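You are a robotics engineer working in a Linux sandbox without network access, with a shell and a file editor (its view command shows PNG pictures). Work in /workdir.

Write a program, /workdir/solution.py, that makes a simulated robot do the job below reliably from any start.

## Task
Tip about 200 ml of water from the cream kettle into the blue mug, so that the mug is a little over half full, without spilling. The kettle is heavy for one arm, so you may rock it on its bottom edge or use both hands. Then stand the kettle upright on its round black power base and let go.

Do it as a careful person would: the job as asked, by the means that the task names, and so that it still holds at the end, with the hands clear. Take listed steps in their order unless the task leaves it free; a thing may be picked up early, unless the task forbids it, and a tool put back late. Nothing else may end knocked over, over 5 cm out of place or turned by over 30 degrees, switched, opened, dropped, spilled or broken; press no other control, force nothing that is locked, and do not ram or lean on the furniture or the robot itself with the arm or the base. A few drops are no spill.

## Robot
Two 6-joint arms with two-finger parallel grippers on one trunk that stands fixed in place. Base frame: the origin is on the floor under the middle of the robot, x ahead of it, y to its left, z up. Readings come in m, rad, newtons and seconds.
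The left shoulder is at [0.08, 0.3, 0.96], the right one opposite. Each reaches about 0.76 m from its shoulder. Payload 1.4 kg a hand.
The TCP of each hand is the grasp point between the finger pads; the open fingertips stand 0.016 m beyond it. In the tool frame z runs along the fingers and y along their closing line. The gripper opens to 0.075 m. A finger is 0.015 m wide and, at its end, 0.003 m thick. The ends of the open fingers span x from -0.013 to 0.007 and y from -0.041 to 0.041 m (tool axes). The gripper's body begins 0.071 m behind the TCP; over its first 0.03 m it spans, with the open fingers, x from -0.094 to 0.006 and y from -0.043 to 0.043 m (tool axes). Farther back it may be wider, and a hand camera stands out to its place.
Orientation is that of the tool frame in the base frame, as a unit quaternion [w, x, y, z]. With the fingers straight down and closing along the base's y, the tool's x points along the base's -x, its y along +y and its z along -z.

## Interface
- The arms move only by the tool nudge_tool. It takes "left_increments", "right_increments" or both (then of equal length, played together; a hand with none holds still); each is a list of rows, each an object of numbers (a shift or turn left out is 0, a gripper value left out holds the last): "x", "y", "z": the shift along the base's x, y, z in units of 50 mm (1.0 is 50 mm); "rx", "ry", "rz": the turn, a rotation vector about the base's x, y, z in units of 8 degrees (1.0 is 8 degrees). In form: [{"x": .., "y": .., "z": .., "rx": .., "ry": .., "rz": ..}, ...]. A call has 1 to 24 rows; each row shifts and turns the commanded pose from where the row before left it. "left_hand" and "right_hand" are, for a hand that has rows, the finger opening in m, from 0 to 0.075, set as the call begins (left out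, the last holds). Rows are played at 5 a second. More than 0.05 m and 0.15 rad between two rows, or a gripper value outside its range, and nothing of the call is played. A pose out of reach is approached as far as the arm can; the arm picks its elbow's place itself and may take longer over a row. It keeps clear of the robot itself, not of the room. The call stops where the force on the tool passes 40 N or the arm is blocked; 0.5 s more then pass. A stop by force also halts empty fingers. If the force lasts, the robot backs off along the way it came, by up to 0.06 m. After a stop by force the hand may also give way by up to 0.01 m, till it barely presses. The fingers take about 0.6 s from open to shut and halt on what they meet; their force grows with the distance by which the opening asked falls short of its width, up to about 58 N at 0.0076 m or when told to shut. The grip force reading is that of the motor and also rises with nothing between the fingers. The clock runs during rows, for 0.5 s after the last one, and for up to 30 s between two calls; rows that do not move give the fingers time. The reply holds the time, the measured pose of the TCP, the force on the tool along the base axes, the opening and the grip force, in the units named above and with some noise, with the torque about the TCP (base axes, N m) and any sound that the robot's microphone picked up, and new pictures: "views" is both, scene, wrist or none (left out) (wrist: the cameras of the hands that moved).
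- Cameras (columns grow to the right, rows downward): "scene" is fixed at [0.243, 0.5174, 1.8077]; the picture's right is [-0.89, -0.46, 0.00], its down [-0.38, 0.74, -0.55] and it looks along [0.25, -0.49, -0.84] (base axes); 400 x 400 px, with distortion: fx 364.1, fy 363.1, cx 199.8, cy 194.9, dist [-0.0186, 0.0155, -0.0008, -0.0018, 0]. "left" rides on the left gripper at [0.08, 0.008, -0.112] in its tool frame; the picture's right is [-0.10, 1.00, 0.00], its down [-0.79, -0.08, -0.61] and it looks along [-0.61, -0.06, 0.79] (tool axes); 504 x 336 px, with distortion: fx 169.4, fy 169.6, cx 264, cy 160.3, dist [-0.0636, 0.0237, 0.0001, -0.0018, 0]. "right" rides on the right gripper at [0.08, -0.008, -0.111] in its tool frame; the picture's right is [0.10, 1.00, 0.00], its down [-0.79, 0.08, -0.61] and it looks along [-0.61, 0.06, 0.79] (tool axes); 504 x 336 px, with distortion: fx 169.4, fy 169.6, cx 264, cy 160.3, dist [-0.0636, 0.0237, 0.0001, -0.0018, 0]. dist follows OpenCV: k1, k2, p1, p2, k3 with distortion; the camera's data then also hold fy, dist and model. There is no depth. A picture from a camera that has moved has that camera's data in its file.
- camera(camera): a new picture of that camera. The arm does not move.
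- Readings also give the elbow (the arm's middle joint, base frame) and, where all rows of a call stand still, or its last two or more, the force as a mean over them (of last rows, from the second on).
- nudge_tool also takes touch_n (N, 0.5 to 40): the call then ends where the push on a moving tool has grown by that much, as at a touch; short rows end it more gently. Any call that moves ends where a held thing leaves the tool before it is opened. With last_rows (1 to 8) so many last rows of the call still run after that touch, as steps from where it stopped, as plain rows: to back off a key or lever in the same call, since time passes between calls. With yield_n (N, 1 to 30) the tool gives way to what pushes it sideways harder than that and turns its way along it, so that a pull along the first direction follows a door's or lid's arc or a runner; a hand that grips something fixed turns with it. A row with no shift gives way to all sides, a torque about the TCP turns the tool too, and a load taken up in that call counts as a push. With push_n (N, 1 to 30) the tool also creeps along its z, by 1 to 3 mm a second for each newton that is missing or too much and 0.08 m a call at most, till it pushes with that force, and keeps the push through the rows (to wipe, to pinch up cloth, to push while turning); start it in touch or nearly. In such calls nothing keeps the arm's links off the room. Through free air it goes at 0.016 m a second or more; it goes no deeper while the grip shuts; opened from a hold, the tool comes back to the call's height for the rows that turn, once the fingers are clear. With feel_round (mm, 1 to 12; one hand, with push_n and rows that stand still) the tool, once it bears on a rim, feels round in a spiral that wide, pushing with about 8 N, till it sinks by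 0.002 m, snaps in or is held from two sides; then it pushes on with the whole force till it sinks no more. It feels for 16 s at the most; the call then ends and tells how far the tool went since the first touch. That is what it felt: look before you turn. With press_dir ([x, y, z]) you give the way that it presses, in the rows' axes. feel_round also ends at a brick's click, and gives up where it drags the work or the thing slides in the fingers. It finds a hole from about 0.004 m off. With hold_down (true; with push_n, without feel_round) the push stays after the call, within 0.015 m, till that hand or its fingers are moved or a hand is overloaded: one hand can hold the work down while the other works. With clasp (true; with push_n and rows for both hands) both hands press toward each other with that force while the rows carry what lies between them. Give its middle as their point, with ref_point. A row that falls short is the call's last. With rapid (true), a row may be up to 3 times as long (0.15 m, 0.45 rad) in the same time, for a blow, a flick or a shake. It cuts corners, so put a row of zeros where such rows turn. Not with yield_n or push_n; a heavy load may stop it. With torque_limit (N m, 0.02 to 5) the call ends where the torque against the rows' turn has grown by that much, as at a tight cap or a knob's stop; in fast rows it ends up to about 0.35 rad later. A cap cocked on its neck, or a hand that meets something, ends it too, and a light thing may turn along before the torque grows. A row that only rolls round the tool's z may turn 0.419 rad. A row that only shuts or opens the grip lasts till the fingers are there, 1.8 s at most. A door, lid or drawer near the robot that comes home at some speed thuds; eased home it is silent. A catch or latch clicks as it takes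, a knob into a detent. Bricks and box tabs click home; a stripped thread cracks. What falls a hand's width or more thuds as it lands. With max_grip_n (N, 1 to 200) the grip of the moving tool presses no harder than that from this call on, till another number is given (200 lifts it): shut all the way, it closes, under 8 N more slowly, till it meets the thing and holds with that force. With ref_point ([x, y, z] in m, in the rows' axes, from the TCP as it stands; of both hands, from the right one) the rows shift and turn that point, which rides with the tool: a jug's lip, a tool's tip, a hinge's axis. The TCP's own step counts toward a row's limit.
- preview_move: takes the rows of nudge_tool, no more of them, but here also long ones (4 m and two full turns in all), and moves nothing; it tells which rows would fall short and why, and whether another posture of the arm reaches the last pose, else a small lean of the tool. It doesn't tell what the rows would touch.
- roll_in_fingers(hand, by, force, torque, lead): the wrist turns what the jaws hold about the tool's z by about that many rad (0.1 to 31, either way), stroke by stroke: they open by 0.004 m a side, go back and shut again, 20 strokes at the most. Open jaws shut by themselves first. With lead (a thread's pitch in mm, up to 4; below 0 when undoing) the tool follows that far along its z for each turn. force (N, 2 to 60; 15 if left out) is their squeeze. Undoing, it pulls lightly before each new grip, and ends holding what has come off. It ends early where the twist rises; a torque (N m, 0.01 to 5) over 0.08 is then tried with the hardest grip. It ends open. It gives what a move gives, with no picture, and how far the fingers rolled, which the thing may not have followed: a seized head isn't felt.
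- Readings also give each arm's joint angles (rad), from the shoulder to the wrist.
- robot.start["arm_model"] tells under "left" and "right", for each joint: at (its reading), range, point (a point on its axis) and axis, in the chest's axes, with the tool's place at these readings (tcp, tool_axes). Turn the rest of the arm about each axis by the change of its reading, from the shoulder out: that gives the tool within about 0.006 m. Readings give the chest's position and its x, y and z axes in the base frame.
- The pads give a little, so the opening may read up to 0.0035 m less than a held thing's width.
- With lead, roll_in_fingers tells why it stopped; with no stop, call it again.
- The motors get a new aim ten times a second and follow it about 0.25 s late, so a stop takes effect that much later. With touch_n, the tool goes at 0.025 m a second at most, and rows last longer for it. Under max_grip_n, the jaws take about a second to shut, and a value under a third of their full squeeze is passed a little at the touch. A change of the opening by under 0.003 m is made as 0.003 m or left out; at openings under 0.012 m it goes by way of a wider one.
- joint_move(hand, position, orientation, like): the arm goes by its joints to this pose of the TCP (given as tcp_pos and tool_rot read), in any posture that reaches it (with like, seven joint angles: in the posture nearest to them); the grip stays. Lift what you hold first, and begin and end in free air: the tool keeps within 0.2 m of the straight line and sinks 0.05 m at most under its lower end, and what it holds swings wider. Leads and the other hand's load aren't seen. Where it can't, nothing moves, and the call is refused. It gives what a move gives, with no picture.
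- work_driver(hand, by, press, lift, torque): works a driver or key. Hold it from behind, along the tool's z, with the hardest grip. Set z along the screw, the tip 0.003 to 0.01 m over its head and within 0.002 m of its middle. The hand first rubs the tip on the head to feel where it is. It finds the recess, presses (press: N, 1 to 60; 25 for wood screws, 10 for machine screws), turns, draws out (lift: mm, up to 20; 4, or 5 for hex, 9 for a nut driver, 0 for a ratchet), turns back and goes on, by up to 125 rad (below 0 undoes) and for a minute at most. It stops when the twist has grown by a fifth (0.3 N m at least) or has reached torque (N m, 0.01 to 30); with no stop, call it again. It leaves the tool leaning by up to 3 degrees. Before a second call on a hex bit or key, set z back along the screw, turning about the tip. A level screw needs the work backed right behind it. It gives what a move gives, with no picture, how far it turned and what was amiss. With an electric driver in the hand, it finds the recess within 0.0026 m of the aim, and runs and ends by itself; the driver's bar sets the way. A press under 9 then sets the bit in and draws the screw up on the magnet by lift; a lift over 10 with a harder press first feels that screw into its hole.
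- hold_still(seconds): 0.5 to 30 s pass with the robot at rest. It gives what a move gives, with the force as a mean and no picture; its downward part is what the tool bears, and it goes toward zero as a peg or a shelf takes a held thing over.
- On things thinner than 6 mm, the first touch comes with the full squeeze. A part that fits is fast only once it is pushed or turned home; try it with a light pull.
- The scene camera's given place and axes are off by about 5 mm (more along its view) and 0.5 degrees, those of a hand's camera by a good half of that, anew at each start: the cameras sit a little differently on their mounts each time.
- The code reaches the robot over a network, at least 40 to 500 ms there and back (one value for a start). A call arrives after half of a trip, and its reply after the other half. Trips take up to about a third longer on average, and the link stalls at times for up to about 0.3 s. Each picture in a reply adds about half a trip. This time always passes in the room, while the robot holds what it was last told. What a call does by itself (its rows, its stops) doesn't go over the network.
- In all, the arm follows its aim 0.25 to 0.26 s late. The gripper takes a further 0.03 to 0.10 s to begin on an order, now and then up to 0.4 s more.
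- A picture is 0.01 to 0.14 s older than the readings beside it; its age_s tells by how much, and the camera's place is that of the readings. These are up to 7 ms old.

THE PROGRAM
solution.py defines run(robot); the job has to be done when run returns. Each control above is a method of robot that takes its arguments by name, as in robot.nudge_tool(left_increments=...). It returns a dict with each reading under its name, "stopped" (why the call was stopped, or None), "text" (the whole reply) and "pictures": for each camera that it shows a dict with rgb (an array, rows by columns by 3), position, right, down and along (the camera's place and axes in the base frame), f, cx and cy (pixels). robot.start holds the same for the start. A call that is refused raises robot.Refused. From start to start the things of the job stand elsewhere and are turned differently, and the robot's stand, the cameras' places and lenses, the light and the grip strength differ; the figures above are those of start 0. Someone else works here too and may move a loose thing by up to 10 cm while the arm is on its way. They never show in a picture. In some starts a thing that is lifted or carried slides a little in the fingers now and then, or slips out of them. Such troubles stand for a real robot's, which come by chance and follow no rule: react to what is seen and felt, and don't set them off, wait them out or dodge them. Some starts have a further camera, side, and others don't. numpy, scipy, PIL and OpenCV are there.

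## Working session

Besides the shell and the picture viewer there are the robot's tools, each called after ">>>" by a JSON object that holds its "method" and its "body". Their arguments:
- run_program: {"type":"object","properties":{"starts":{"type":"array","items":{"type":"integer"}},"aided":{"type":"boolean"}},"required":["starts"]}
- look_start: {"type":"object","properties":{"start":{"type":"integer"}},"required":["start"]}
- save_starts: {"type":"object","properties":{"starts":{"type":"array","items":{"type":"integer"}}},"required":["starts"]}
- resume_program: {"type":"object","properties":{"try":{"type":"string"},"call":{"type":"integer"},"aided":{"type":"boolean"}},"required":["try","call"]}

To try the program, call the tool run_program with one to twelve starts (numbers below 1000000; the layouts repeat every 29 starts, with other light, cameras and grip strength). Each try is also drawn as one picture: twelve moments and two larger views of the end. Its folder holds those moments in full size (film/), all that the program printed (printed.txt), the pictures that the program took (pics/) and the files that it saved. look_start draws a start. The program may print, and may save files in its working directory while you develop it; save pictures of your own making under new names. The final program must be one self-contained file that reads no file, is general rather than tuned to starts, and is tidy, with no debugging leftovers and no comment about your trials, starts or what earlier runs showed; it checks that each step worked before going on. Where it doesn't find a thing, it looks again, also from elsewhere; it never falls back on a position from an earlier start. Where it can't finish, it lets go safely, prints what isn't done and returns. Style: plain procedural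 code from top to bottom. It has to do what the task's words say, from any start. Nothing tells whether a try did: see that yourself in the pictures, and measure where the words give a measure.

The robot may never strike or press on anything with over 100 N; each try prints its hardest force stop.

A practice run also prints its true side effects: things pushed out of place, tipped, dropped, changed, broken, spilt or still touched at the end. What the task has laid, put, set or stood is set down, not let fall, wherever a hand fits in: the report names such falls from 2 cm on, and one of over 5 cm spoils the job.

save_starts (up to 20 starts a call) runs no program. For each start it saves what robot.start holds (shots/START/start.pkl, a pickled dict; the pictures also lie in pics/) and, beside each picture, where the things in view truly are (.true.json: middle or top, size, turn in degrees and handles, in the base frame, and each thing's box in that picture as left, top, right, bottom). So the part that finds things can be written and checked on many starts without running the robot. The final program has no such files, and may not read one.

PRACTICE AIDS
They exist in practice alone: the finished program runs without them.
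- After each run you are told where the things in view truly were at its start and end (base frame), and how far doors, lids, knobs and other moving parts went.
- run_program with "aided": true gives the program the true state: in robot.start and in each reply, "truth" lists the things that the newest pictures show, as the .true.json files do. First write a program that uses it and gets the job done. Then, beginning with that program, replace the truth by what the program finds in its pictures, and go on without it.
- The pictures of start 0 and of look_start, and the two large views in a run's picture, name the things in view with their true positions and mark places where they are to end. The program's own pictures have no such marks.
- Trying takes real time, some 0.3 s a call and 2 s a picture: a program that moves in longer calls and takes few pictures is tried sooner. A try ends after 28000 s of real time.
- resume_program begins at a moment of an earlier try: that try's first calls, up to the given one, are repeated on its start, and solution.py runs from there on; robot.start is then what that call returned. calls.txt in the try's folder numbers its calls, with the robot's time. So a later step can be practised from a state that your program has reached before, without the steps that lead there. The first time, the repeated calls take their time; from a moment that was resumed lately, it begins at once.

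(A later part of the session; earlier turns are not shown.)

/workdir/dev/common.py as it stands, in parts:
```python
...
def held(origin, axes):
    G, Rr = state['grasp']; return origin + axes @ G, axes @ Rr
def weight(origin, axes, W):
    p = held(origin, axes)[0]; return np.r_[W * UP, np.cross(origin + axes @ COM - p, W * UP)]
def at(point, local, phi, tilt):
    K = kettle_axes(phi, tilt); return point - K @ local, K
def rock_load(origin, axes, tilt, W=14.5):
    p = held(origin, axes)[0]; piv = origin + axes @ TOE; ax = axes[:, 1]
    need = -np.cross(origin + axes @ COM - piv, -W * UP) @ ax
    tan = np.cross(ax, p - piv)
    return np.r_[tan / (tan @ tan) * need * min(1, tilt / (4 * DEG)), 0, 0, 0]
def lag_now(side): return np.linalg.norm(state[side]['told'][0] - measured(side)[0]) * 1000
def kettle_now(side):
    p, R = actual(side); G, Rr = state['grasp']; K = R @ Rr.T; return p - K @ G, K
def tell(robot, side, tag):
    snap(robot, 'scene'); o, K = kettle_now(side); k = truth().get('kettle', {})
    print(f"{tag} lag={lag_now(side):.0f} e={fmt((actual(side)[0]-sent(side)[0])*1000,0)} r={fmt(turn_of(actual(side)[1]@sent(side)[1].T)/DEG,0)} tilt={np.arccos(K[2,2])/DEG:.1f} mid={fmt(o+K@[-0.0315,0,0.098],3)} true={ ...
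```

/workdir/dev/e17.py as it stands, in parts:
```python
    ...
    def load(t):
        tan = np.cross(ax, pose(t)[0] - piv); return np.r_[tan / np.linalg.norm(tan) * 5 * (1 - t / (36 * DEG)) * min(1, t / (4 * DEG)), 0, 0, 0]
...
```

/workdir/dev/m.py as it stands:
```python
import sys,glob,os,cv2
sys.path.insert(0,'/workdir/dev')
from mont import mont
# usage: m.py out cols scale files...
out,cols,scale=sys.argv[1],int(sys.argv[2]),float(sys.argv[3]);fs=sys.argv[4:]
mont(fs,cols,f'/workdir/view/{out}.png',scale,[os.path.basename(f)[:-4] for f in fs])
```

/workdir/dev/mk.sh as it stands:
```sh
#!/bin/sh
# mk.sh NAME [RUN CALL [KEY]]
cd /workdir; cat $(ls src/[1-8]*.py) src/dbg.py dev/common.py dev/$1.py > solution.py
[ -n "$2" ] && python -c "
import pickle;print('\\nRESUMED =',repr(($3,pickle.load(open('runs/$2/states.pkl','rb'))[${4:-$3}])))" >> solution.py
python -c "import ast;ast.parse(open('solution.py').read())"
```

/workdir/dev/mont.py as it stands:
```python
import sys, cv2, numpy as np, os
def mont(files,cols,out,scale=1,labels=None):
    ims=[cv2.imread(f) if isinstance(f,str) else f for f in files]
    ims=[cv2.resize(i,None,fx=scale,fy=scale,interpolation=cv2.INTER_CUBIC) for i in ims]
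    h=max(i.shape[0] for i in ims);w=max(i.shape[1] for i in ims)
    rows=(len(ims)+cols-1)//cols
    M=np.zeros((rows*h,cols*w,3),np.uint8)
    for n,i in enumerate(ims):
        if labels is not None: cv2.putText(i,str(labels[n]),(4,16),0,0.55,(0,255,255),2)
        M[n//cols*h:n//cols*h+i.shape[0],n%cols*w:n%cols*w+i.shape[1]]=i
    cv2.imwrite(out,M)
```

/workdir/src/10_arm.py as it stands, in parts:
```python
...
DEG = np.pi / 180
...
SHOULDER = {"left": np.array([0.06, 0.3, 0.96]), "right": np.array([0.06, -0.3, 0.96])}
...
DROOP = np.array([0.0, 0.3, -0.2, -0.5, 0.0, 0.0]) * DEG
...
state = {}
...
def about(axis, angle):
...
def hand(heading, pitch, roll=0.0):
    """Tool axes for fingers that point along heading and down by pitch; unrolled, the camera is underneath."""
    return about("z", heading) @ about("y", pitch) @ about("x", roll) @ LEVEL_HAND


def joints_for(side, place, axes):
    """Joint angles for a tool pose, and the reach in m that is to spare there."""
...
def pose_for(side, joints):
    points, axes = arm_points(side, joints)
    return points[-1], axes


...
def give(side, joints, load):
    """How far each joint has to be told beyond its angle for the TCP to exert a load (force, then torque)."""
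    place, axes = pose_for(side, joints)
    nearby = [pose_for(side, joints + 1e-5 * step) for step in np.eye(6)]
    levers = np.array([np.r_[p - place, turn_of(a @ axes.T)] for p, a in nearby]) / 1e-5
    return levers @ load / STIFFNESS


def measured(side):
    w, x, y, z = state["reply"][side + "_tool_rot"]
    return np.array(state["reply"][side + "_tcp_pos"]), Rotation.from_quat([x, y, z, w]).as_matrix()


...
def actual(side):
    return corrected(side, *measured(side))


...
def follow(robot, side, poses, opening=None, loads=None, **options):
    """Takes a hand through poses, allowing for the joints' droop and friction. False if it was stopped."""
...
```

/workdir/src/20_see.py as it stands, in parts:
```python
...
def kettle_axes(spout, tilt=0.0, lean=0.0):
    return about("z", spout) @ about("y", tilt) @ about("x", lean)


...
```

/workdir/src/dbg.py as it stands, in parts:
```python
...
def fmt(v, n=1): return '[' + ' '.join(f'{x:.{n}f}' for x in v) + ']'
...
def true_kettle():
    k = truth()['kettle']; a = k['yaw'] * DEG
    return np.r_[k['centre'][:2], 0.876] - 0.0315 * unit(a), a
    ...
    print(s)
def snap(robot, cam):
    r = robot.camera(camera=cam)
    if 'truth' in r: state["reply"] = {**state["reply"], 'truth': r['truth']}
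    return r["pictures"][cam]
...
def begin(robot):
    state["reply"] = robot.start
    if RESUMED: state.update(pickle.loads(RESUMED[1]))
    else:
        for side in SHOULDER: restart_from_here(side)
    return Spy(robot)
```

View /workdir/runs/031_start6/film.png

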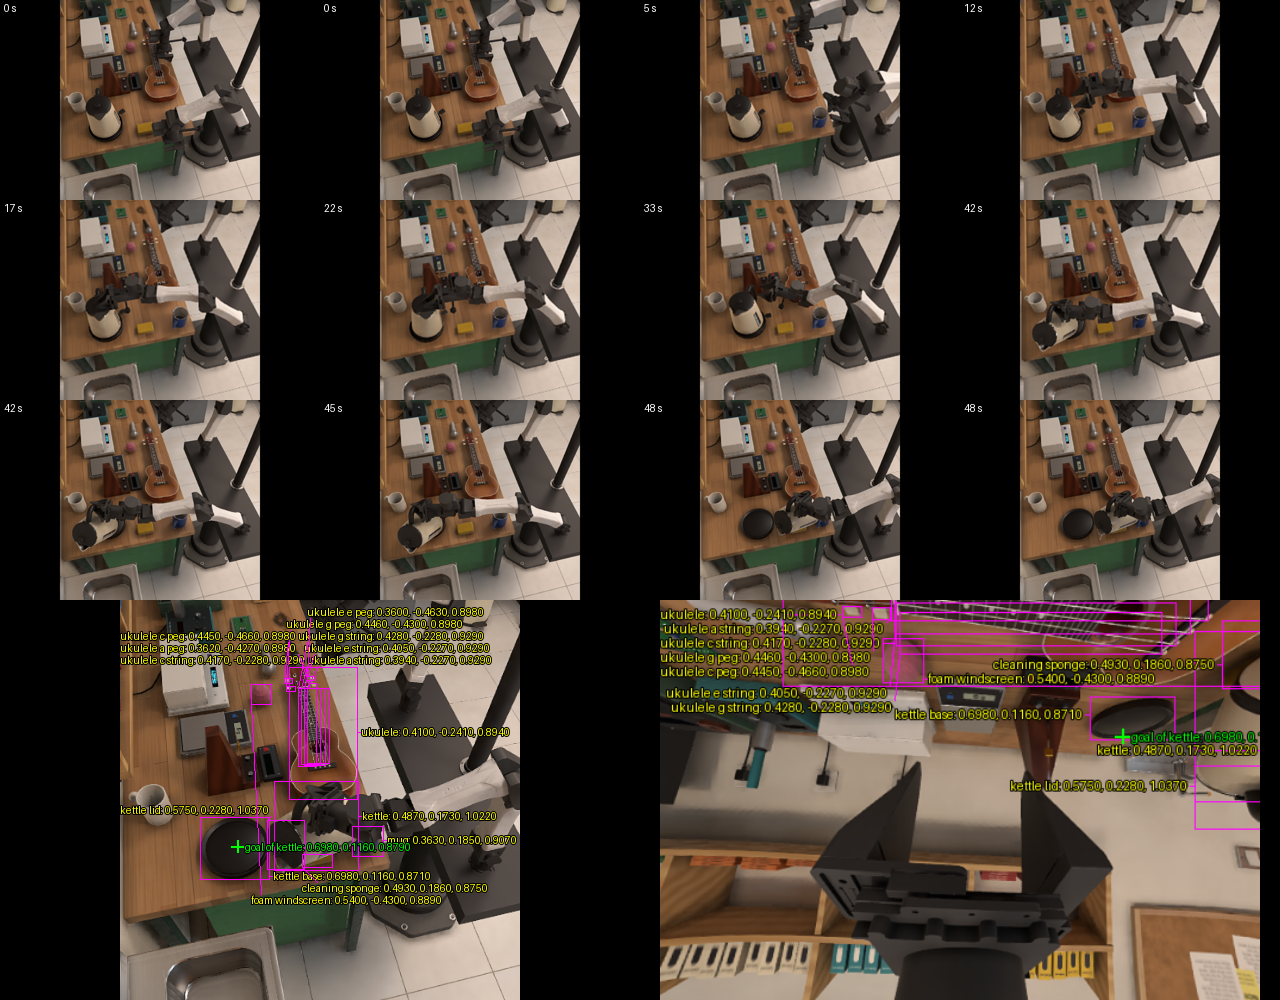

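```bash
cd /workdir; ls runs/031_start6/film runs/031_start6/pics | head -60; cat runs/031_start6/calls.txt | cut -c1-150
```

```text
runs/031_start6/film:
00_0s.png
01_0s.png
02_5s.png
03_12s.png
04_17s.png
05_22s.png
06_33s.png
07_42s.png
08_42s.png
09_45s.png
10_48s.png
11_48s.png

runs/031_start6/pics:
000_left.json
000_left.png
000_right.json
000_right.png
000_scene.json
000_scene.png
001_scene.json
001_scene.png
008_left.json
008_left.png
025_left.json
025_left.png
032_scene.json
032_scene.png
034_scene.json
034_scene.png
036_scene.json
036_scene.png
1 0.1 s camera
2 1.6 s nudge_tool
3 3.7 s nudge_tool
4 5.2 s nudge_tool
5 7.2 s nudge_tool
6 9.9 s nudge_tool
7 10.1 s camera
8 12.0 s nudge_tool
9 13.8 s nudge_tool
10 15.3 s nudge_tool
11 17.4 s nudge_tool
12 18.5 s nudge_tool
13 21.4 s nudge_tool
14 22.5 s nudge_tool
15 25.1 s nudge_tool
16 26.6 s nudge_tool
17 27.9 s nudge_tool
18 29.6 s nudge_tool
19 31.6 s nudge_tool
20 31.8 s camera
21 33.4 s nudge_tool
22 35.2 s nudge_tool
23 37.1 s nudge_tool
24 42.0 s nudge_tool
25 42.1 s camera
26 44.7 s nudge_tool
27 44.8 s camera
28 48.1 s nudge_tool
29 48.2 s camera
```

```bash
cd /workdir; cat > dev/e19.py <<'E'
def run(robot):
    robot = begin(robot); snap(robot, 'scene'); side = 'left'
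    c, a = true_kettle(); phi = a + np.pi; K0 = kettle_axes(phi); p0, R0 = actual(side)
    state['grasp'] = (K0.T @ (p0 - c), K0.T @ R0); piv = c + K0 @ TOE; state['rock'] = (piv, phi)
    t = 25 * DEG
    T = np.linspace(0, t, 11)[1:]; P = [at(piv, TOE, phi, x) for x in T]
    follow(robot, side, [held(*x) for x in P], loads=[rock_load(*x, t) for x, t in zip(P, T)]); tell(robot, side, 'rocked')
    G = state['grasp'][0]
    start = held(*at(piv, TOE, phi, t))[0]; goal = np.array([0.47, 0.16, 1.22]); phi1 = 30 * DEG
    P, L = [], []
    for k in range(1, 21):
        s = np.clip((k - 5) / 14, 0, 1); s = s * s * (3 - 2 * s); up = np.interp(k, [0, 6, 14], [0, 0.25, 1])
        p = start + (goal - start) * [s, s, up]
        P.append(at(p, G, phi + (phi1 - phi) * s, t)); L.append(weight(*P[-1], 14.5 * min(k / 5, 1)))
    print('spare', fmt([joints_for(side, *held(*x))[1] * 1000 for x in P], 0))
    ok = follow(robot, side, [held(*x) for x in P], loads=L); tell(robot, side, 'hop'); print('call', robot.n)
    if ok: follow(robot, side, [held(*P[-1])] * 3, loads=L[-1:] * 3); tell(robot, side, 'zero')
E
sh dev/mk.sh e19 031_start6 23
```

```text
(no output)
```

>>> {"method": "resume_program", "body": {"try": "031_start6", "call": 23, "aided": true}}

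```text
start 6: the program ran to its end; ended at 46 s after 5 calls; force stops 0; side effects: kettle tipped; kettle is still touched; picture: runs/032_start6/film.png
truly, at the start (base frame, m): kettle middle [0.76, 0.087, 0.974], turned -90.0 degrees; mug middle [0.382, 0.188, 0.907], turned 48.0 degrees; kettle base middle [0.76, 0.118, 0.871], turned -90.0 degrees; ukulele a string middle [0.394, -0.227, 0.929], slid to -0.0 (shut 0.0, open 0.003); ukulele e string middle [0.405, -0.227, 0.929], slid to -0.0 (shut 0.0, open 0.003); ukulele c string middle [0.417, -0.228, 0.929], slid to -0.0 (shut 0.0, open 0.003); ukulele a peg middle [0.362, -0.427, 0.898], turned to 0.0 degrees (shut -180.0, open 180.0); ukulele g string middle [0.428, -0.228, 0.929], slid to -0.0 (shut 0.0, open 0.003); ukulele e peg middle [0.36, -0.463, 0.898], turned to 0.0 degrees (shut -180.0, open 180.0); ukulele g peg middle [0.446, -0.43, 0.898], turned to -0.0 degrees (shut -180.0, open 180.0); cleaning sponge middle [0.56, 0.18, 0.875]; ukulele middle [0.41, -0.241, 0.894], turned 178.0 degrees; ukulele c peg middle [0.445, -0.466, 0.898], turned to -0.0 degrees (shut -180.0, open 180.0); foam windscreen middle [0.54, -0.43, 0.889]; bench tuner middle [0.56, -0.15, 0.87], turned -90.0 degrees; hand microphone middle [0.39, -0.629, 0.884], turned 95.0 degrees
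truly, at the end (base frame, m): kettle middle [0.505, 0.186, 1.005], turned -145.0 degrees; mug middle [0.379, 0.188, 0.907], turned 53.0 degrees; kettle base middle [0.744, 0.103, 0.871], turned -107.0 degrees; kettle lid middle [0.596, 0.217, 1.045], turned to -0.0 degrees (shut 0.0, open 82.0); kettle switch middle [0.397, 0.249, 0.992], turned to -0.0 degrees (shut 0.0, open 14.0); ukulele a string middle [0.394, -0.227, 0.929], slid to -0.0 (shut 0.0, open 0.003); ukulele e string middle [0.405, -0.227, 0.929], slid to -0.0 (shut 0.0, open 0.003); ukulele c string middle [0.417, -0.228, 0.929], slid to -0.0 (shut 0.0, open 0.003); cleaning sponge middle [0.557, 0.181, 0.881]; ukulele g string middle [0.428, -0.228, 0.929], slid to -0.0 (shut 0.0, open 0.003); ukulele a peg middle [0.362, -0.427, 0.898], turned to 0.0 degrees (shut -180.0, open 180.0); ukulele g peg middle [0.446, -0.43, 0.898], turned to -0.0 degrees (shut -180.0, open 180.0); ukulele e peg middle [0.36, -0.463, 0.898], turned to 0.0 degrees (shut -180.0, open 180.0); ukulele c peg middle [0.445, -0.466, 0.898], turned to -0.0 degrees (shut -180.0, open 180.0); ukulele middle [0.41, -0.241, 0.894], turned 178.0 degrees; foam windscreen middle [0.54, -0.43, 0.889]
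truly, parts that move: ukulele a string slides from 0 (shut) to 3 (open) mm: -0 at the start, -0 to -0 on the way, -0 at the end; ukulele e string slides from 0 (shut) to 3 (open) mm: -0 at the start, -0 to -0 on the way, -0 at the end; ukulele c string slides from 0 (shut) to 3 (open) mm: -0 at the start, -0 to -0 on the way, -0 at the end; ukulele a peg turns from -180 (shut) to 180 (open) degrees: 0 at the start, 0 to 0 on the way, 0 at the end; ukulele g string slides from 0 (shut) to 3 (open) mm: -0 at the start, -0 to -0 on the way, -0 at the end; ukulele e peg turns from -180 (shut) to 180 (open) degrees: 0 at the start, 0 to 0 on the way, 0 at the end; ukulele g peg turns from -180 (shut) to 180 (open) degrees: -0 at the start, -0 to -0 on the way, -0 at the end; ukulele c peg turns from -180 (shut) to 180 (open) degrees: -0 at the start, -0 to -0 on the way, -0 at the end
rocked lag=32 e=[2 1 -3] r=[-0 -4 0] tilt=23.8 mid=[0.761 0.115 1.011] true=[0.757, 0.116, 1.005] t23 low=0.872 w=22.0 F=[7 -6 -3]
spare [47 45 43 41 39 41 46 56 68 82 96 108 119 127 140 151 160 165 167 167]
The left arm was stopped: stopped in row 20 (left hand): the arm was blocked; the commanded pose is now the measured one
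hop lag=0 e=[0 -0 0] r=[0 0 0] tilt=52.2 mid=[0.490 0.190 1.011] true=[0.502, 0.186, 1.002] t53 low=0.845 w=22.0 F=[1 -2 -11]
call 28
```

```bash
cd /workdir; cat > dev/lag2.py <<'E'
exec(open('/workdir/src/10_arm.py').read()+open('/workdir/src/20_see.py').read()+open('/workdir/dev/common.py').read())
for s in SHOULDER: state[s]={'error':np.zeros(6)}
state['grasp']=(np.array([-0.117,-0.003,0.143]),hand(-86*DEG,-10*DEG))
np.set_printoptions(precision=3,suppress=True)
for goal,phi,t in (((0.47,0.16,1.22),30,25),((0.47,0.16,1.22),30,50),((0.40,0.2,1.22),30,50),((0.35,0.2,1.22),30,50),((0.35,0.2,1.2),45,50),((0.33,0.14,1.2),20,50),((0.4,0.1,1.2),0,50)):
    P=at(np.array(goal),state['grasp'][0],phi*DEG,t*DEG);p,R=held(*P);j,sp=joints_for('left',p,R);g=give('left',j,weight(*P,14.5))
    print(goal,phi,t,'j',np.round(j/DEG),'give',np.round(g/DEG,1),'lag',np.round((pose_for('left',j+g+DROOP)[0]-p)*1000),'toe',P[0]+P[1]@TOE)
E
python dev/lag2.py; python dev/m.py a 4 1.0 runs/032_start6/film/0[4-9]*.png runs/032_start6/film/1*.png
```

```text
(0.47, 0.16, 1.22) 30 25 j [  1.  -5. 109. -26. -53. -35.] give [-0.  -4.7 -5.  -6.8  1.9  4.5] lag [-23.   4.  88.] toe [0.571 0.222 1.007]
(0.47, 0.16, 1.22) 30 50 j [  2.  -4. 106. -17. -51. -54.] give [-0.  -4.2 -4.4 -5.1  1.1 -0.8] lag [-21.   1.  74.] toe [0.483 0.171 0.977]
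(0.4, 0.2, 1.22) 30 50 j [ 11. -18. 118. -16. -61. -56.] give [-0.  -3.3 -4.1 -4.4  1.5 -0.8] lag [-15.  -2.  56.] toe [0.413 0.211 0.977]
(0.35, 0.2, 1.22) 30 50 j [ 13. -29. 124. -12. -63. -57.] give [-0.  -2.7 -4.  -4.2  1.7 -0.8] lag [-12.  -2.  48.] toe [0.363 0.211 0.977]
(0.35, 0.2, 1.2) 45 50 j [  8. -40. 132.  -7. -42. -53.] give [-0.  -2.8 -4.6 -5.7  0.8 -0.8] lag [-17.  -1.  65.] toe [0.36  0.214 0.957]
(0.33, 0.14, 1.2) 20 50 j [  0. -30. 129. -16. -60. -56.] give [ 0.  -2.8 -4.2 -4.4  1.5 -0.8] lag [-11.   1.  52.] toe [0.345 0.149 0.957]
(0.4, 0.1, 1.2) 0 50 j [ -5.   0. 109. -32. -75. -62.] give [-0.  -3.7 -3.7 -3.2  3.1 -0.8] lag [-8.  1. 52.] toe [0.417 0.103 0.957]
```

View /workdir/view/a.png

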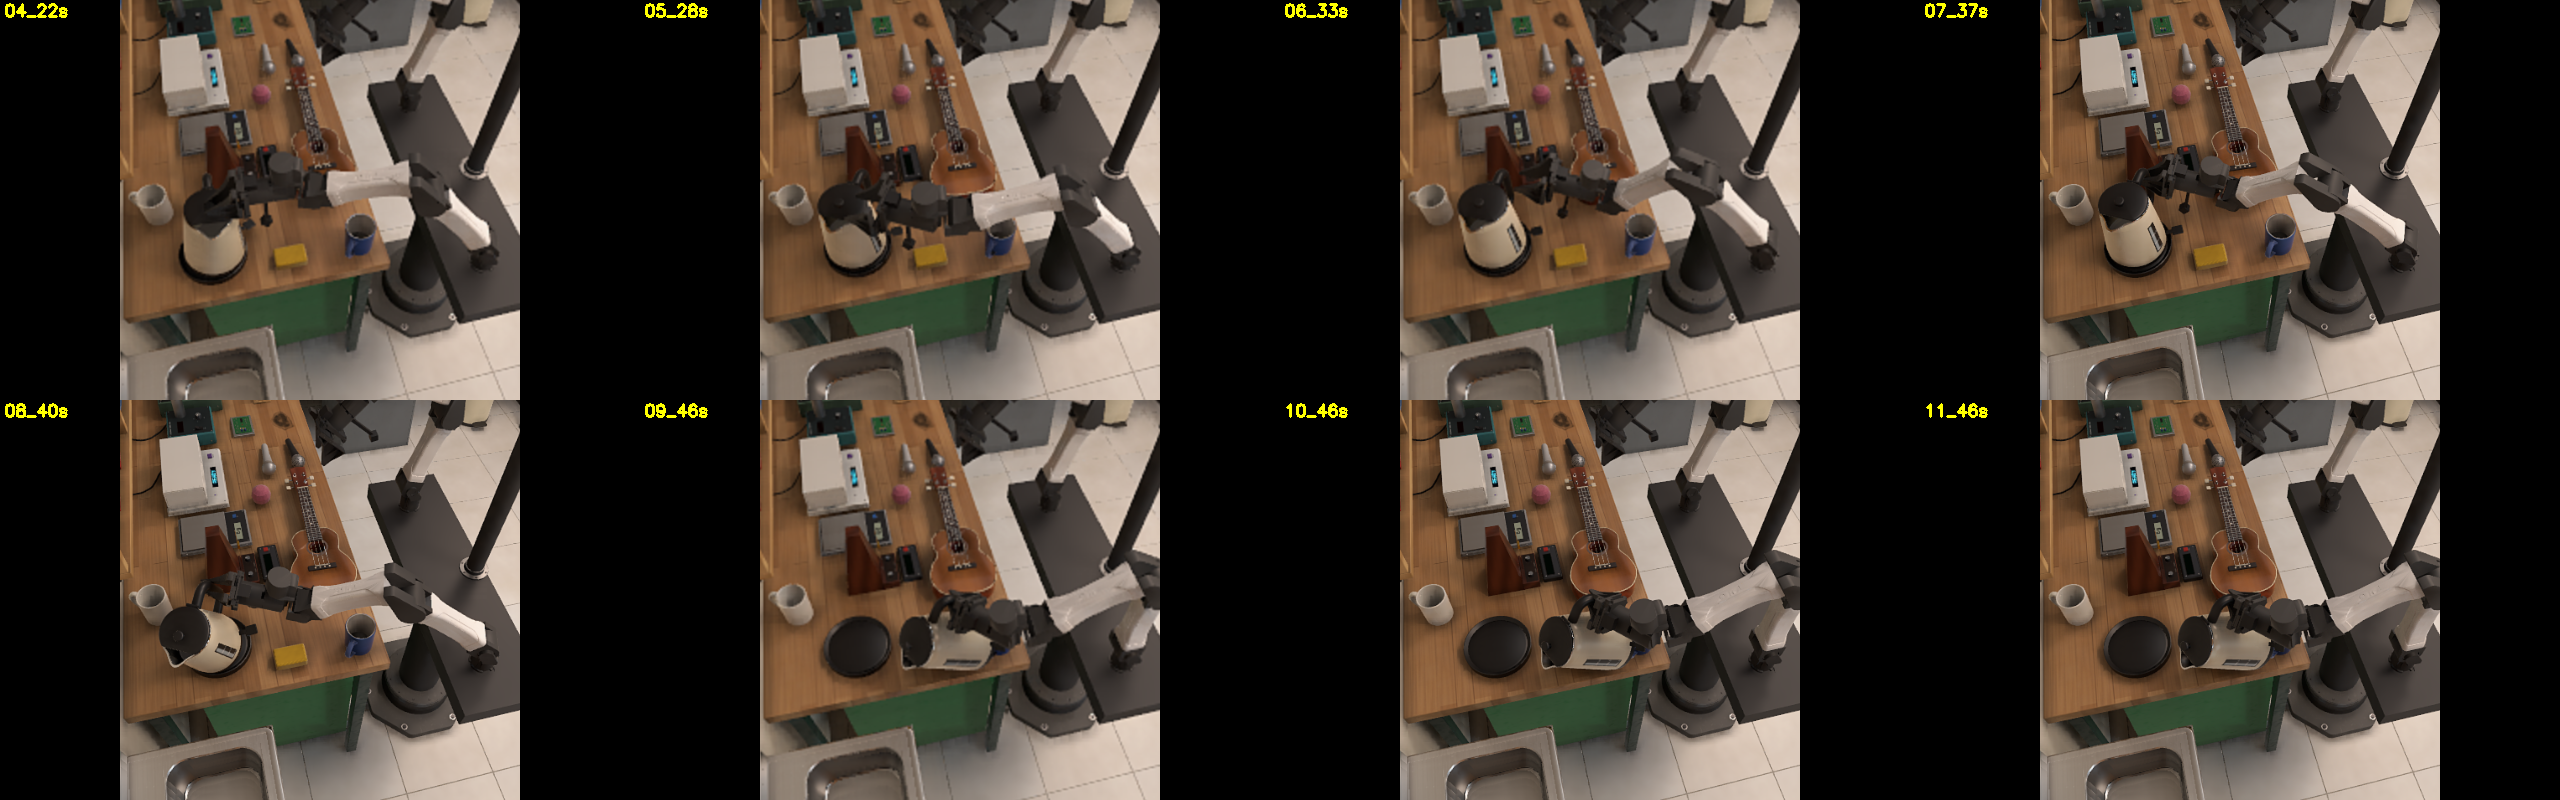

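```bash
cd /workdir; cat > dev/e19.py <<'E'
def jerr(side): return fmt((joints_for(side, *measured(side))[0] - joints_for(side, *state[side]['told'])[0]) / DEG)
def run(robot):
    robot = begin(robot); snap(robot, 'scene'); side = 'left'
    c, a = true_kettle(); phi = a + np.pi; K0 = kettle_axes(phi); p0, R0 = actual(side)
    state['grasp'] = (K0.T @ (p0 - c), K0.T @ R0); piv = c + K0 @ TOE; state['rock'] = (piv, phi)
    t = 25 * DEG
    T = np.linspace(0, t, 11)[1:]; P = [at(piv, TOE, phi, x) for x in T]
    follow(robot, side, [held(*x) for x in P], loads=[rock_load(*x, t) for x, t in zip(P, T)]); tell(robot, side, 'rocked')
    G = state['grasp'][0]
    start = held(*at(piv, TOE, phi, t))[0]; goal = np.array([0.36, 0.1, 1.22]); phi1 = 0 * DEG
    P, L = [], []
    for k in range(1, 23):
        s = np.clip((k - 5) / 16, 0, 1); s = s * s * (3 - 2 * s); up = np.interp(k, [0, 6, 14], [0, 0.25, 1])
        p = start + (goal - start) * [s, s, up]
        P.append(at(p, G, phi + (phi1 - phi) * s, t)); L.append(weight(*P[-1], 14.5 * min(k / 5, 1)))
    def show(tag):
        tell(robot, side, tag); j = joints_for(side, *measured(side))[0]
        print('   got', jerr(side), 'model', fmt(give(side, j, weight(*kettle_now(side), 14.5)) / DEG), 'call', robot.n)
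    ok = follow(robot, side, [held(*x) for x in P], loads=L); show('hop')
    if ok: ok = follow(robot, side, [held(*P[-1])] * 3, loads=L[-1:] * 3); show('zero')
    for t1 in (35, 45, 55):
        if not ok: return
        P = [at(goal, G, phi1, x) for x in np.linspace(t, t1 * DEG, 5)[1:]]; t = t1 * DEG
        ok = follow(robot, side, [held(*x) for x in P], loads=[weight(*x, 14.5) for x in P]); show(f't{t1}')
E
sh dev/mk.sh e19 031_start6 23
```

```text
(no output)
```

>>> {"method": "resume_program", "body": {"try": "031_start6", "call": 23, "aided": true}}

```text
start 6: the program ran to its end; ended at 52 s after 13 calls; force stops 0; side effects: kettle tipped; kettle is still touched; picture: runs/033_start6/film.png
truly, at the start (base frame, m): kettle middle [0.76, 0.087, 0.974], turned -90.0 degrees; mug middle [0.382, 0.188, 0.907], turned 48.0 degrees; kettle base middle [0.76, 0.118, 0.871], turned -90.0 degrees; ukulele a string middle [0.394, -0.227, 0.929], slid to -0.0 (shut 0.0, open 0.003); ukulele e string middle [0.405, -0.227, 0.929], slid to -0.0 (shut 0.0, open 0.003); ukulele c string middle [0.417, -0.228, 0.929], slid to -0.0 (shut 0.0, open 0.003); ukulele a peg middle [0.362, -0.427, 0.898], turned to 0.0 degrees (shut -180.0, open 180.0); ukulele g string middle [0.428, -0.228, 0.929], slid to -0.0 (shut 0.0, open 0.003); ukulele e peg middle [0.36, -0.463, 0.898], turned to 0.0 degrees (shut -180.0, open 180.0); ukulele g peg middle [0.446, -0.43, 0.898], turned to -0.0 degrees (shut -180.0, open 180.0); cleaning sponge middle [0.56, 0.18, 0.875]; ukulele middle [0.41, -0.241, 0.894], turned 178.0 degrees; ukulele c peg middle [0.445, -0.466, 0.898], turned to -0.0 degrees (shut -180.0, open 180.0); foam windscreen middle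 [0.54, -0.43, 0.889]; bench tuner middle [0.56, -0.15, 0.87], turned -90.0 degrees; hand microphone middle [0.39, -0.629, 0.884], turned 95.0 degrees
truly, at the end (base frame, m): kettle middle [0.391, 0.093, 1.108], turned 168.0 degrees; mug middle [0.382, 0.188, 0.907], turned 48.0 degrees; kettle base middle [0.744, 0.103, 0.871], turned -107.0 degrees; kettle lid middle [0.489, 0.079, 1.14], turned to -0.0 degrees (shut 0.0, open 82.0); ukulele a string middle [0.394, -0.227, 0.929], slid to -0.0 (shut 0.0, open 0.003); ukulele e string middle [0.405, -0.227, 0.929], slid to -0.0 (shut 0.0, open 0.003); ukulele c string middle [0.417, -0.228, 0.929], slid to -0.0 (shut 0.0, open 0.003); ukulele g string middle [0.428, -0.228, 0.929], slid to -0.0 (shut 0.0, open 0.003); ukulele a peg middle [0.362, -0.427, 0.898], turned to 0.0 degrees (shut -180.0, open 180.0); ukulele g peg middle [0.446, -0.43, 0.898], turned to -0.0 degrees (shut -180.0, open 180.0); ukulele e peg middle [0.36, -0.463, 0.898], turned to 0.0 degrees (shut -180.0, open 180.0); ukulele c peg middle [0.445, -0.466, 0.898], turned to -0.0 degrees (shut -180.0, open 180.0); ukulele middle [0.41, -0.241, 0.894], turned 178.0 degrees; foam windscreen middle [0.54, -0.43, 0.889]; bench tuner power key middle [0.564, -0.196, 0.882], slid to -0.0 (shut 0.0, open 0.002); metronome rod middle [0.641, -0.13, 0.99], turned to -0.0 degrees (shut -30.0, open 30.0)
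truly, parts that move: ukulele a string slides from 0 (shut) to 3 (open) mm: -0 at the start, -0 to -0 on the way, -0 at the end; ukulele e string slides from 0 (shut) to 3 (open) mm: -0 at the start, -0 to -0 on the way, -0 at the end; ukulele c string slides from 0 (shut) to 3 (open) mm: -0 at the start, -0 to -0 on the way, -0 at the end; ukulele a peg turns from -180 (shut) to 180 (open) degrees: 0 at the start, 0 to 0 on the way, 0 at the end; ukulele g string slides from 0 (shut) to 3 (open) mm: -0 at the start, -0 to -0 on the way, -0 at the end; ukulele e peg turns from -180 (shut) to 180 (open) degrees: 0 at the start, 0 to 0 on the way, 0 at the end; ukulele g peg turns from -180 (shut) to 180 (open) degrees: -0 at the start, -0 to -0 on the way, -0 at the end; ukulele c peg turns from -180 (shut) to 180 (open) degrees: -0 at the start, -0 to -0 on the way, -0 at the end
rocked lag=32 e=[2 1 -3] r=[-0 -4 0] tilt=23.8 mid=[0.761 0.115 1.011] true=[0.757, 0.116, 1.005] t23 low=0.872 w=22.0 F=[7 -6 -3]
hop lag=81 e=[19 -1 -6] r=[-4 5 3] tilt=30.7 mid=[0.430 0.100 1.132] true=[0.445, 0.095, 1.133] t29 low=0.992 w=22.0 F=[6 -3 -12]
   got [-0.2 7.7 4.6 1.5 -3.4 -9.5] model [-0.0 -4.0 -4.2 -4.6 8.7 3.2] call 28
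zero lag=81 e=[19 -1 -6] r=[-4 6 3] tilt=30.8 mid=[0.430 0.100 1.132] true=[0.445, 0.095, 1.133] t29 low=0.992 w=22.0 F=[6 -2 -12]
   got [-0.2 7.7 4.7 1.5 -3.3 -9.5] model [-0.0 -4.0 -4.2 -4.6 8.6 3.2] call 30
t35 lag=79 e=[14 -2 -7] r=[-3 5 3] tilt=40.3 mid=[0.410 0.098 1.124] true=[0.426, 0.094, 1.123] t38 low=0.977 w=22.0 F=[8 0 -14]
   got [-0.4 6.6 6.7 -0.7 -3.1 -7.8] model [-0.0 -3.7 -3.9 -4.0 7.9 1.2] call 32
t45 lag=74 e=[12 -1 -9] r=[-3 5 3] tilt=49.8 mid=[0.393 0.099 1.117] true=[0.41, 0.093, 1.114] t47 low=0.966 w=22.0 F=[0 0 -18]
   got [-0.3 5.6 7.6 -2.2 -2.1 -5.7] model [-0.0 -3.5 -3.7 -3.3 7.0 -0.8] call 34
t55 lag=69 e=[8 -1 -10] r=[-3 4 3] tilt=59.5 mid=[0.373 0.098 1.114] true=[0.391, 0.093, 1.108] t57 low=0.959 w=22.0 F=[-6 -1 -18]
   got [-0.4 4.1 8.4 -2.4 -1.0 -3.1] model [-0.0 -3.2 -3.5 -2.7 5.8 -2.9] call 36
```

```bash
cd /workdir; cat > dev/e20.py <<'E'
def run(robot):
    robot = begin(robot); side = 'left'
    def raw(d, n=2):
        p = measured(side)[0]
        r = state['reply'] = robot.nudge_tool(left_increments=[dict(zip('xyz', (np.array(d) / 50 / n).tolist()))] * n)
        state[side]['told'] = (state[side]['told'][0] + np.array(d) / 1000, state[side]['told'][1])
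        print(d, 'moved', fmt((measured(side)[0] - p) * 1000), f'lag {lag_now(side):.0f}', r['stopped'])
        return not r['stopped']
    for d in ([0, 0, 2], [0, 0, -2], [0, 0, -4], [0, 0, 4], [0, 0, 8], [0, 0, -8], [4, 0, 0], [-4, 0, 0], [-8, 0, 0], [8, 0, 0], [0, 4, 0], [0, -4, 0], [0, 0, 15], [0, 0, -15], [0, 0, 25], [0, 0, -25]):
        if not raw(d): return
    for k in range(12):
        if not raw([20, 0, 0]): return
E
sed -i 's/^def snap/def _unused(): pass\ndef snap/' src/dbg.py; sed -i '/_unused/d' src/dbg.py; python - <<'E'
import pickle
print(pickle.load(open('/workdir/runs/033_start6/states.pkl','rb')).keys())
E
sh dev/mk.sh e20 033_start6 28
```

```text
dict_keys([24, 25, 26, 27, 28, 29, 30, 31, 32, 33, 34, 35, 36])
```

>>> {"method": "resume_program", "body": {"try": "033_start6", "call": 28, "aided": true}}

```text
start 6: the program ran to its end; ended at 76 s after 28 calls; force stops 0; side effects: kettle is still touched; picture: runs/034_start6/film.png
truly, at the start (base frame, m): kettle middle [0.76, 0.087, 0.974], turned -90.0 degrees; mug middle [0.382, 0.188, 0.907], turned 48.0 degrees; kettle base middle [0.76, 0.118, 0.871], turned -90.0 degrees; ukulele a string middle [0.394, -0.227, 0.929], slid to -0.0 (shut 0.0, open 0.003); ukulele e string middle [0.405, -0.227, 0.929], slid to -0.0 (shut 0.0, open 0.003); ukulele c string middle [0.417, -0.228, 0.929], slid to -0.0 (shut 0.0, open 0.003); ukulele a peg middle [0.362, -0.427, 0.898], turned to 0.0 degrees (shut -180.0, open 180.0); ukulele g string middle [0.428, -0.228, 0.929], slid to -0.0 (shut 0.0, open 0.003); ukulele e peg middle [0.36, -0.463, 0.898], turned to 0.0 degrees (shut -180.0, open 180.0); ukulele g peg middle [0.446, -0.43, 0.898], turned to -0.0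 degrees (shut -180.0, open 180.0); cleaning sponge middle [0.56, 0.18, 0.875]; ukulele middle [0.41, -0.241, 0.894], turned 178.0 degrees; ukulele c peg middle [0.445, -0.466, 0.898], turned to -0.0 degrees (shut -180.0, open 180.0); foam windscreen middle [0.54, -0.43, 0.889]; bench tuner middle [0.56, -0.15, 0.87], turned -90.0 degrees; hand microphone middle [0.39, -0.629, 0.884], turned 95.0 degrees
truly, at the end (base frame, m): kettle middle [0.696, 0.091, 1.089], turned 176.0 degrees; mug middle [0.382, 0.188, 0.907], turned 48.0 degrees; kettle base middle [0.744, 0.103, 0.871], turned -107.0 degrees; kettle lid middle [0.771, 0.088, 1.161], turned to -0.0 degrees (shut 0.0, open 82.0); kettle switch middle [0.641, 0.189, 1.033], turned to -0.0 degrees (shut 0.0, open 14.0); ukulele a string middle [0.394, -0.227, 0.929], slid to -0.0 (shut 0.0, open 0.003); ukulele e string middle [0.405, -0.227, 0.929], slid to -0.0 (shut 0.0, open 0.003); ukulele c string middle [0.417, -0.228, 0.929], slid to -0.0 (shut 0.0, open 0.003); ukulele g string middle [0.428, -0.228, 0.929], slid to -0.0 (shut 0.0, open 0.003); ukulele a peg middle [0.362, -0.427, 0.898], turned to 0.0 degrees (shut -180.0, open 180.0); metronome rod middle [0.641, -0.13, 0.99], turned to -0.0 degrees (shut -30.0, open 30.0); ukulele g peg middle [0.446, -0.43, 0.898], turned to -0.0 degrees (shut -180.0, open 180.0); ukulele e peg middle [0.36, -0.463, 0.898], turned to 0.0 degrees (shut -180.0, open 180.0); ukulele c peg middle [0.445, -0.466, 0.898], turned to -0.0 degrees (shut -180.0, open 180.0); ukulele middle [0.41, -0.241, 0.894], turned 178.0 degrees; string packet middle [0.915, 0.07, 1.304], turned -90.0 degrees
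truly, parts that move: ukulele a string slides from 0 (shut) to 3 (open) mm: -0 at the start, -0 to -0 on the way, -0 at the end; ukulele e string slides from 0 (shut) to 3 (open) mm: -0 at the start, -0 to -0 on the way, -0 at the end; ukulele c string slides from 0 (shut) to 3 (open) mm: -0 at the start, -0 to -0 on the way, -0 at the end; ukulele a peg turns from -180 (shut) to 180 (open) degrees: 0 at the start, 0 to 0 on the way, 0 at the end; ukulele g string slides from 0 (shut) to 3 (open) mm: -0 at the start, -0 to -0 on the way, -0 at the end; ukulele e peg turns from -180 (shut) to 180 (open) degrees: 0 at the start, 0 to 0 on the way, 0 at the end; ukulele g peg turns from -180 (shut) to 180 (open) degrees: -0 at the start, -0 to -0 on the way, -0 at the end; ukulele c peg turns from -180 (shut) to 180 (open) degrees: -0 at the start, -0 to -0 on the way, -0 at the end
[0, 0, 2] moved [0.4 -0.1 0.8] lag 82 None
[0, 0, -2] moved [-0.4 0.1 -0.3] lag 80 None
[0, 0, -4] moved [-1.7 0.2 -4.2] lag 80 None
[0, 0, 4] moved [-0.3 0.3 -0.1] lag 84 None
[0, 0, 8] moved [1.3 -0.2 3.4] lag 88 None
[0, 0, -8] moved [-0.7 0.0 0.6] lag 80 None
[4, 0, 0] moved [0.2 0.0 -0.1] lag 79 None
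[-4, 0, 0] moved [-0.3 0.0 0.2] lag 80 None
[-8, 0, 0] moved [-7.7 0.6 0.6] lag 80 None
[8, 0, 0] moved [0.9 0.0 -0.9] lag 78 None
[0, 4, 0] moved [-0.6 3.8 0.5] lag 78 None
[0, -4, 0] moved [-0.6 -2.2 -0.5] lag 78 None
[0, 0, 15] moved [3.2 -0.5 12.9] lag 81 None
[0, 0, -15] moved [-1.6 0.5 -7.9] lag 73 None
[0, 0, 25] moved [3.2 -0.9 16.6] lag 82 None
[0, 0, -25] moved [-3.4 0.5 -17.7] lag 74 None
[20, 0, 0] moved [20.2 -1.0 -8.5] lag 83 None
[20, 0, 0] moved [20.2 -0.8 0.1] lag 83 None
[20, 0, 0] moved [20.8 0.5 -1.5] lag 84 None
[20, 0, 0] moved [20.5 -0.5 -3.0] lag 87 None
[20, 0, 0] moved [21.3 0.6 -1.5] lag 89 None
[20, 0, 0] moved [19.0 -1.0 -0.3] lag 89 None
[20, 0, 0] moved [20.8 -0.3 -3.6] lag 93 None
[20, 0, 0] moved [21.3 0.6 -1.7] lag 95 None
[20, 0, 0] moved [22.5 0.1 -3.9] lag 99 None
[20, 0, 0] moved [21.9 0.1 -2.3] lag 102 None
[20, 0, 0] moved [22.4 -0.5 -2.6] lag 105 None
[20, 0, 0] moved [25.0 0.6 -3.9] lag 110 None
```

```bash
cd /workdir; for r in 024 025 026 027 028; do echo == $r; cut -c1-170 runs/${r}_start6/printed.txt | head -24; done; cat dev/e16.py | head -50
```

```text
== 024
s0.4   90 l p=[0.700 0.141 1.107] ypr=[-48 -4 49] e=[4 3 1] r=[-0 1 1] w=22.8 K[0.647 0.079] y50 t45 B[0.713 0.155] y-83 M[0.369 0.174] y48 z0.86 t0
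    [0.872, 1.166] [0.667, 0.103, 1.019] [9.5, -1.0, -4.2] [-10 -2 46]
s0.7   92 l p=[0.685 0.124 1.114] ypr=[-49 -2 55] e=[2 3 3] r=[0 1 1] w=22.8 K[0.637 0.069] y50 t51 B[0.713 0.155] y-83 M[0.369 0.174] y48 z0.86 t0
    [0.873, 1.166] [0.657, 0.093, 1.019] [10.7, -1.5, -7.5] [-15 1 79]
The left arm was stopped: stopped in row 6 (left hand): the arm was blocked; the commanded pose is now the measured one
s1.0   94 l p=[0.672 0.109 1.111] ypr=[-49 -0 60] e=[0 -0 0] r=[-0 -0 0] w=22.8 K[0.627 0.062] y48 t57 B[0.712 0.155] y-83 M[0.369 0.174] y48 z0.86 t0
    [0.871, 1.164] [0.648, 0.085, 1.018] [-1.0, 0.2, -1.0] [0 0 0]
== 025
s0.5   89 l p=[0.714 0.159 1.099] ypr=[-47 -5 43] e=[4 4 -1] r=[-1 2 2] w=22.8 K[0.656 0.090] y51 t39 B[0.713 0.155] y-83 M[0.369 0.174] y48 z0.86 t0
    [0.872, 1.162] [0.676, 0.114, 1.017] [6.9, 0.0, -6.4] [-13 -5 59]
s0.75  91 l p=[0.693 0.133 1.112] ypr=[-48 -3 52] e=[3 3 3] r=[-0 1 2] w=22.8 K[0.643 0.074] y50 t48 B[0.713 0.155] y-83 M[0.369 0.174] y48 z0.86 t0
    [0.872, 1.167] [0.663, 0.098, 1.02] [10.0, -1.1, -8.4] [-18 0 84]
s0.9   92 l p=[0.676 0.114 1.117] ypr=[-49 -1 58] e=[2 3 5] r=[0 1 1] w=22.8 K[0.630 0.065] y48 t55 B[0.713 0.155] y-83 M[0.369 0.174] y48 z0.86 t0
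    [0.871, 1.166] [0.651, 0.088, 1.019] [15.1, -2.1, -9.7] [-22 1 102]
The left arm was stopped: stopped in row 3 (left hand): the arm was blocked; the commanded pose is now the measured one
s1.0   94 l p=[0.667 0.102 1.111] ypr=[-49 1 62] e=[0 0 0] r=[-0 -0 -0] w=22.8 K[0.623 0.058] y47 t59 B[0.712 0.155] y-83 M[0.369 0.174] y48 z0.86 t0
    [0.87, 1.163] [0.644, 0.081, 1.016] [-1.8, 0.4, -1.1] [0 0 0]
== 026
The left arm was stopped: stopped in row 20 (left hand): the arm was blocked; the commanded pose is now the measured one
lift moved [-46 -56 25] e [0 -0 0] 55 43.0 [0.644, 0.093, 1.019] 0.0228 [-8.1, 1.8, -6.2] [0 0 0]
== 027
The left arm was stopped: stopped in row 14 (left hand): the arm was blocked; the commanded pose is now the measured one
top0.9 moved [-48 -63 25] e [0 -0 0] 57 48.0 [0.648, 0.084, 1.018] 0.0228 [-2.0, 0.7, -1.4] [0 0 0]
   q [0.0 0.0 0.0 0.0 0.0 0.0]
back moved [40 52 -13] e [1 3 -1] 40 50.0 [0.675, 0.117, 1.019] 0.0228 [-6.0, 0.4, -2.0] [0 -5 1]
The left arm was stopped: stopped in row 14 (left hand): the arm was blocked; the commanded pose is now the measured one
top1.0 moved [-40 -52 12] e [0 -0 0] 57 48.0 [0.648, 0.084, 1.018] 0.0228 [-2.4, 0.6, -1.8] [0 0 0]
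   q [0.0 0.0 0.0 0.0 0.0 0.0]
back moved [40 51 -12] e [1 2 -0] 40 50.0 [0.675, 0.117, 1.019] 0.0224 [-8.0, 1.0, -1.5] [0 -4 0]
The left arm was stopped: stopped in row 14 (left hand): the arm was blocked; the commanded pose is now the measured one
top1.1 moved [-40 -50 12] e [0 -0 0] 57 46.0 [0.646, 0.086, 1.018] 0.0228 [-2.8, 1.3, -1.9] [0 0 0]
   q [0.0 0.0 0.0 0.0 0.0 0.0]
back moved [39 50 -12] e [0 1 -1] 40 49.0 [0.672, 0.117, 1.018] 0.0224 [-6.7, 0.8, -0.7] [1 -3 1]
The left arm was stopped: stopped in row 14 (left hand): the arm was blocked; the commanded pose is now the measured one
top1.25 moved [-39 -51 12] e [0 -0 0] 57 45.0 [0.645, 0.086, 1.017] 0.0224 [-5.5, 0.5, -4.7] [0 0 0]
   q [0.0 0.0 0.0 0.0 0.0 0.0]
back moved [39 51 -12] e [1 1 -1] 41 49.0 [0.672, 0.118, 1.018] 0.0224 [-7.2, -0.2, -1.3] [0 -3 1]
The left arm was stopped: stopped in row 14 (left hand): the arm was blocked; the commanded pose is now the measured one
top1.4 moved [-43 -54 14] e [0 -0 0] 58 45.0 [0.641, 0.084, 1.019] 0.0228 [-7.5, 1.0, -6.1] [0 0 0]
   q [0.0 0.0 0.0 0.0 0.0 0.0]
back moved [44 55 -14] e [2 1 -1] 41 50.0 [0.673, 0.118, 1.018] 0.0224 [-10.1, 0.5, -2.0] [-1 -4 1]
== 028
The left arm was stopped: stopped in row 21 (left hand): the arm was blocked; the commanded pose is now the measured one
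0.8 0 {} moved [-43 -57 24] e [0 0 0] 55 50.0 [0.652, 0.087, 1.018] 0.0228 [-1.4, 0.5, -0.9] [0 0 0]
    
back moved [36 46 -13] e [1 3 -1] 40 51.0 [0.676, 0.117, 1.019] 0.0228 [-6.9, 0.2, -1.0] [-0 -6 1]
The left arm was stopped: stopped in row 21 (left hand): the arm was blocked; the commanded pose is now the measured one
1.15 0.12 {} moved [-40 -41 16] e [0 0 0] 46 33.0 [0.616, 0.095, 1.027] 0.0228 [2.3, 0.7, -11.8] [0 0 0]
    
back moved [51 16 -27] e [13 -22 -13] 38 50.0 [0.682, 0.085, 1.002] 0.0224 [-20.8, -0.5, -12.4] [-12 20 13]
The left arm was stopped: stopped in row 21 (left hand): the arm was blocked; the commanded pose is now the measured one
1.15 0.03 {'torque_limit': 5} moved [1 -39 35] e [0 -0 0] 50 39.0 [0.681, 0.074, 1.027] 0.0224 [-16.3, 3.0, -21.1] [0 0 0]
    clock: 114.4 left_tcp_pos: [0.7156, 0.0948, 1.1271] left_tool_rot: [0.694, 0.565, 0.446, -0.022] left_force: [-16.3, 3.0, -21.1] left_mean force: [-13
The left arm was stopped: stopped in row 22 (left hand): the arm was blocked; the commanded pose is now the measured one
back moved [-12 49 -37] e [-0 0 0] 40 50.0 [0.672, 0.102, 1.002] 0.0224 [-5.4, 0.2, -4.8] [0 0 0]
The left arm was stopped: stopped in row 21 (left hand): the arm was blocked; the commanded pose is now the measured one
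1.15 0.03 {'rapid': True} moved [-35 -29 9] e [0 -0 0] 50 43.0 [0.64, 0.091, 1.003] 0.0224 [-8.4, 0.9, -7.7] [0 0 0]
    clock: 125.4 left_tcp_pos: [0.6682, 0.1155, 1.0987] left_tool_rot: [0.678, 0.566, 0.469, 0.004] left_force: [-8.4, 0.9, -7.7] left_mean force: [-0.04,
back moved [31 28 -11] e [-2 -12 -18] 39 44.0 [0.66, 0.106, 1.001] 0.0224 [-10.0, 0.4, -4.1] [3 10 18]
The left arm was stopped: stopped in row 21 (left hand): the arm was blocked; the commanded pose is now the measured one
1.15 0.03 {'yield_n': 30} moved [-25 -35 10] e [0 0 0] 52 39.0 [0.64, 0.09, 1.002] 0.022 [-8.4, 2.4, -5.1] [0 0 0]
    clock: 135.9 left_tcp_pos: [0.6741, 0.1085, 1.0973] left_tool_rot: [0.678, 0.573, 0.461, -0.005] left_force: [-8.4, 2.4, -5.1] left_mean force: [1.05,
back moved [28 34 -10] e [0 -13 -18] 40 44.0 [0.659, 0.106, 1.002] 0.022 [-9.1, 0.6, -4.9] [1 11 18]
The left arm was stopped: stopped in row 21 (left hand): the arm was blocked; the commanded pose is now the measured one
1.15 0.03 {'push_n': 5, 'press_dir': [0, 0, 1]} moved [0 -38 11] e [0 -0 -0] 47 33.0 [0.651, 0.089, 1.004] 0.022 [-1.6, 0.5, -15.8] [0 0 0]
    clock: 146.4 left_tcp_pos: [0.7025, 0.1044, 1.0987] left_tool_rot: [0.62, 0.575, 0.532, -0.053] left_force: [-1.6, 0.5, -15.8] left_mean force: [-21.2
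def run(robot):
    robot = begin(robot); side = 'left'
    c = np.array([0.711, 0.160, FOOT]); phi = -129 * DEG; K = about('z', phi)
    p0, R0 = sent(side); piv = c + 0.08 * unit(phi); ax = unit(phi + np.pi / 2); W = 13.5
    def pose(t, up=0): Q = turn(ax * (t - 40 * DEG)); return piv + Q @ (p0 - piv) + up * UP, Q @ R0
    def load(t, s):
        p = pose(t)[0]; com = piv + turn(ax * t) @ K @ [0.004 - 0.08, 0, 0.072]
        tan = np.cross(ax, p - piv); need = np.cross(com - piv, W * UP) @ ax
        return (1 - s) * np.r_[tan * need / (tan @ tan), 0, 0, 0] + s * np.r_[W * UP, np.cross(com - p, W * UP)]
    def go(T, S_, U, tag, **o):
        q = measured(side)[0]; ok = follow(robot, side, [pose(t * DEG, u) for t, u in zip(T, U)], loads=[load(t * DEG, s) for t, s in zip(T, S_)], **o); p = measured(side)[0]
        k = truth()['kettle']; print(tag, 'moved', fmt((p - q) * 1000, 0), 'e', fmt((actual(side)[0] - sent(side)[0]) * 1000, 0), k['tilt'], k['yaw'], k['centre'], grip_width(side), state['reply']['left_force'], fmt((state[side]['told'][0] - measured(side)[0]) * 1000, 0))
        return ok
    for top, up, o in ((0.8, 0, {}), (1.15, 0.12, {}), (1.15, 0.03, dict(torque_limit=5)), (1.15, 0.03, dict(rapid=True)), (1.15, 0.03, dict(yield_n=30)), (1.15, 0.03, dict(push_n=5, press_dir=[0, 0, 1]))):
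        s = np.r_[np.linspace(0, 1, 13)[1:], [1] * 9]; u = np.r_[np.zeros(12), np.linspace(0, up, 7)[1:], [up] * 3]
        ok = go(40 + 16 * s, top * s, u, f'{top} {up} {o}', **o); print('   ', state['reply']['text'][:150].replace('\n', ' ') if o else '')
        if ok: state['reply'] = robot.hold_still(seconds=2); say(side, 'hold')
        s = s[::-1]; go(40 + 16 * s, top * s * ok, u[::-1] * ok, 'back')
        if truth()['kettle']['tilt'] > 50: break
```

```bash
cd /workdir; cat > dev/e20.py <<'E'
def run(robot):
    robot = begin(robot); side = 'left'
    def raw(d, rz=0, n=2):
        p = measured(side)[0]
        r = state['reply'] = robot.nudge_tool(left_increments=[dict(zip(('x', 'y', 'z', 'rz'), np.r_[np.array(d) / 50 / n, rz / 8 / n].tolist()))] * n)
        state[side]['told'] = (state[side]['told'][0] + np.array(d) / 1000, about('z', rz * DEG) @ state[side]['told'][1])
        print(d, rz, 'moved', fmt((measured(side)[0] - p) * 1000, 0), f'lag {lag_now(side):.0f}', fmt((state[side]['told'][0] - measured(side)[0]) * 1000, 0), r['stopped'])
        return not r['stopped']
    if not raw([160, 0, 20], 0, 8): return
    for k in range(8):
        if not raw([5, 0, 3], 6): return
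    for k in range(8):
        if not raw([15, 0, 3], 0): return
E
sh dev/mk.sh e20 033_start6 28
```

```text
(no output)
```

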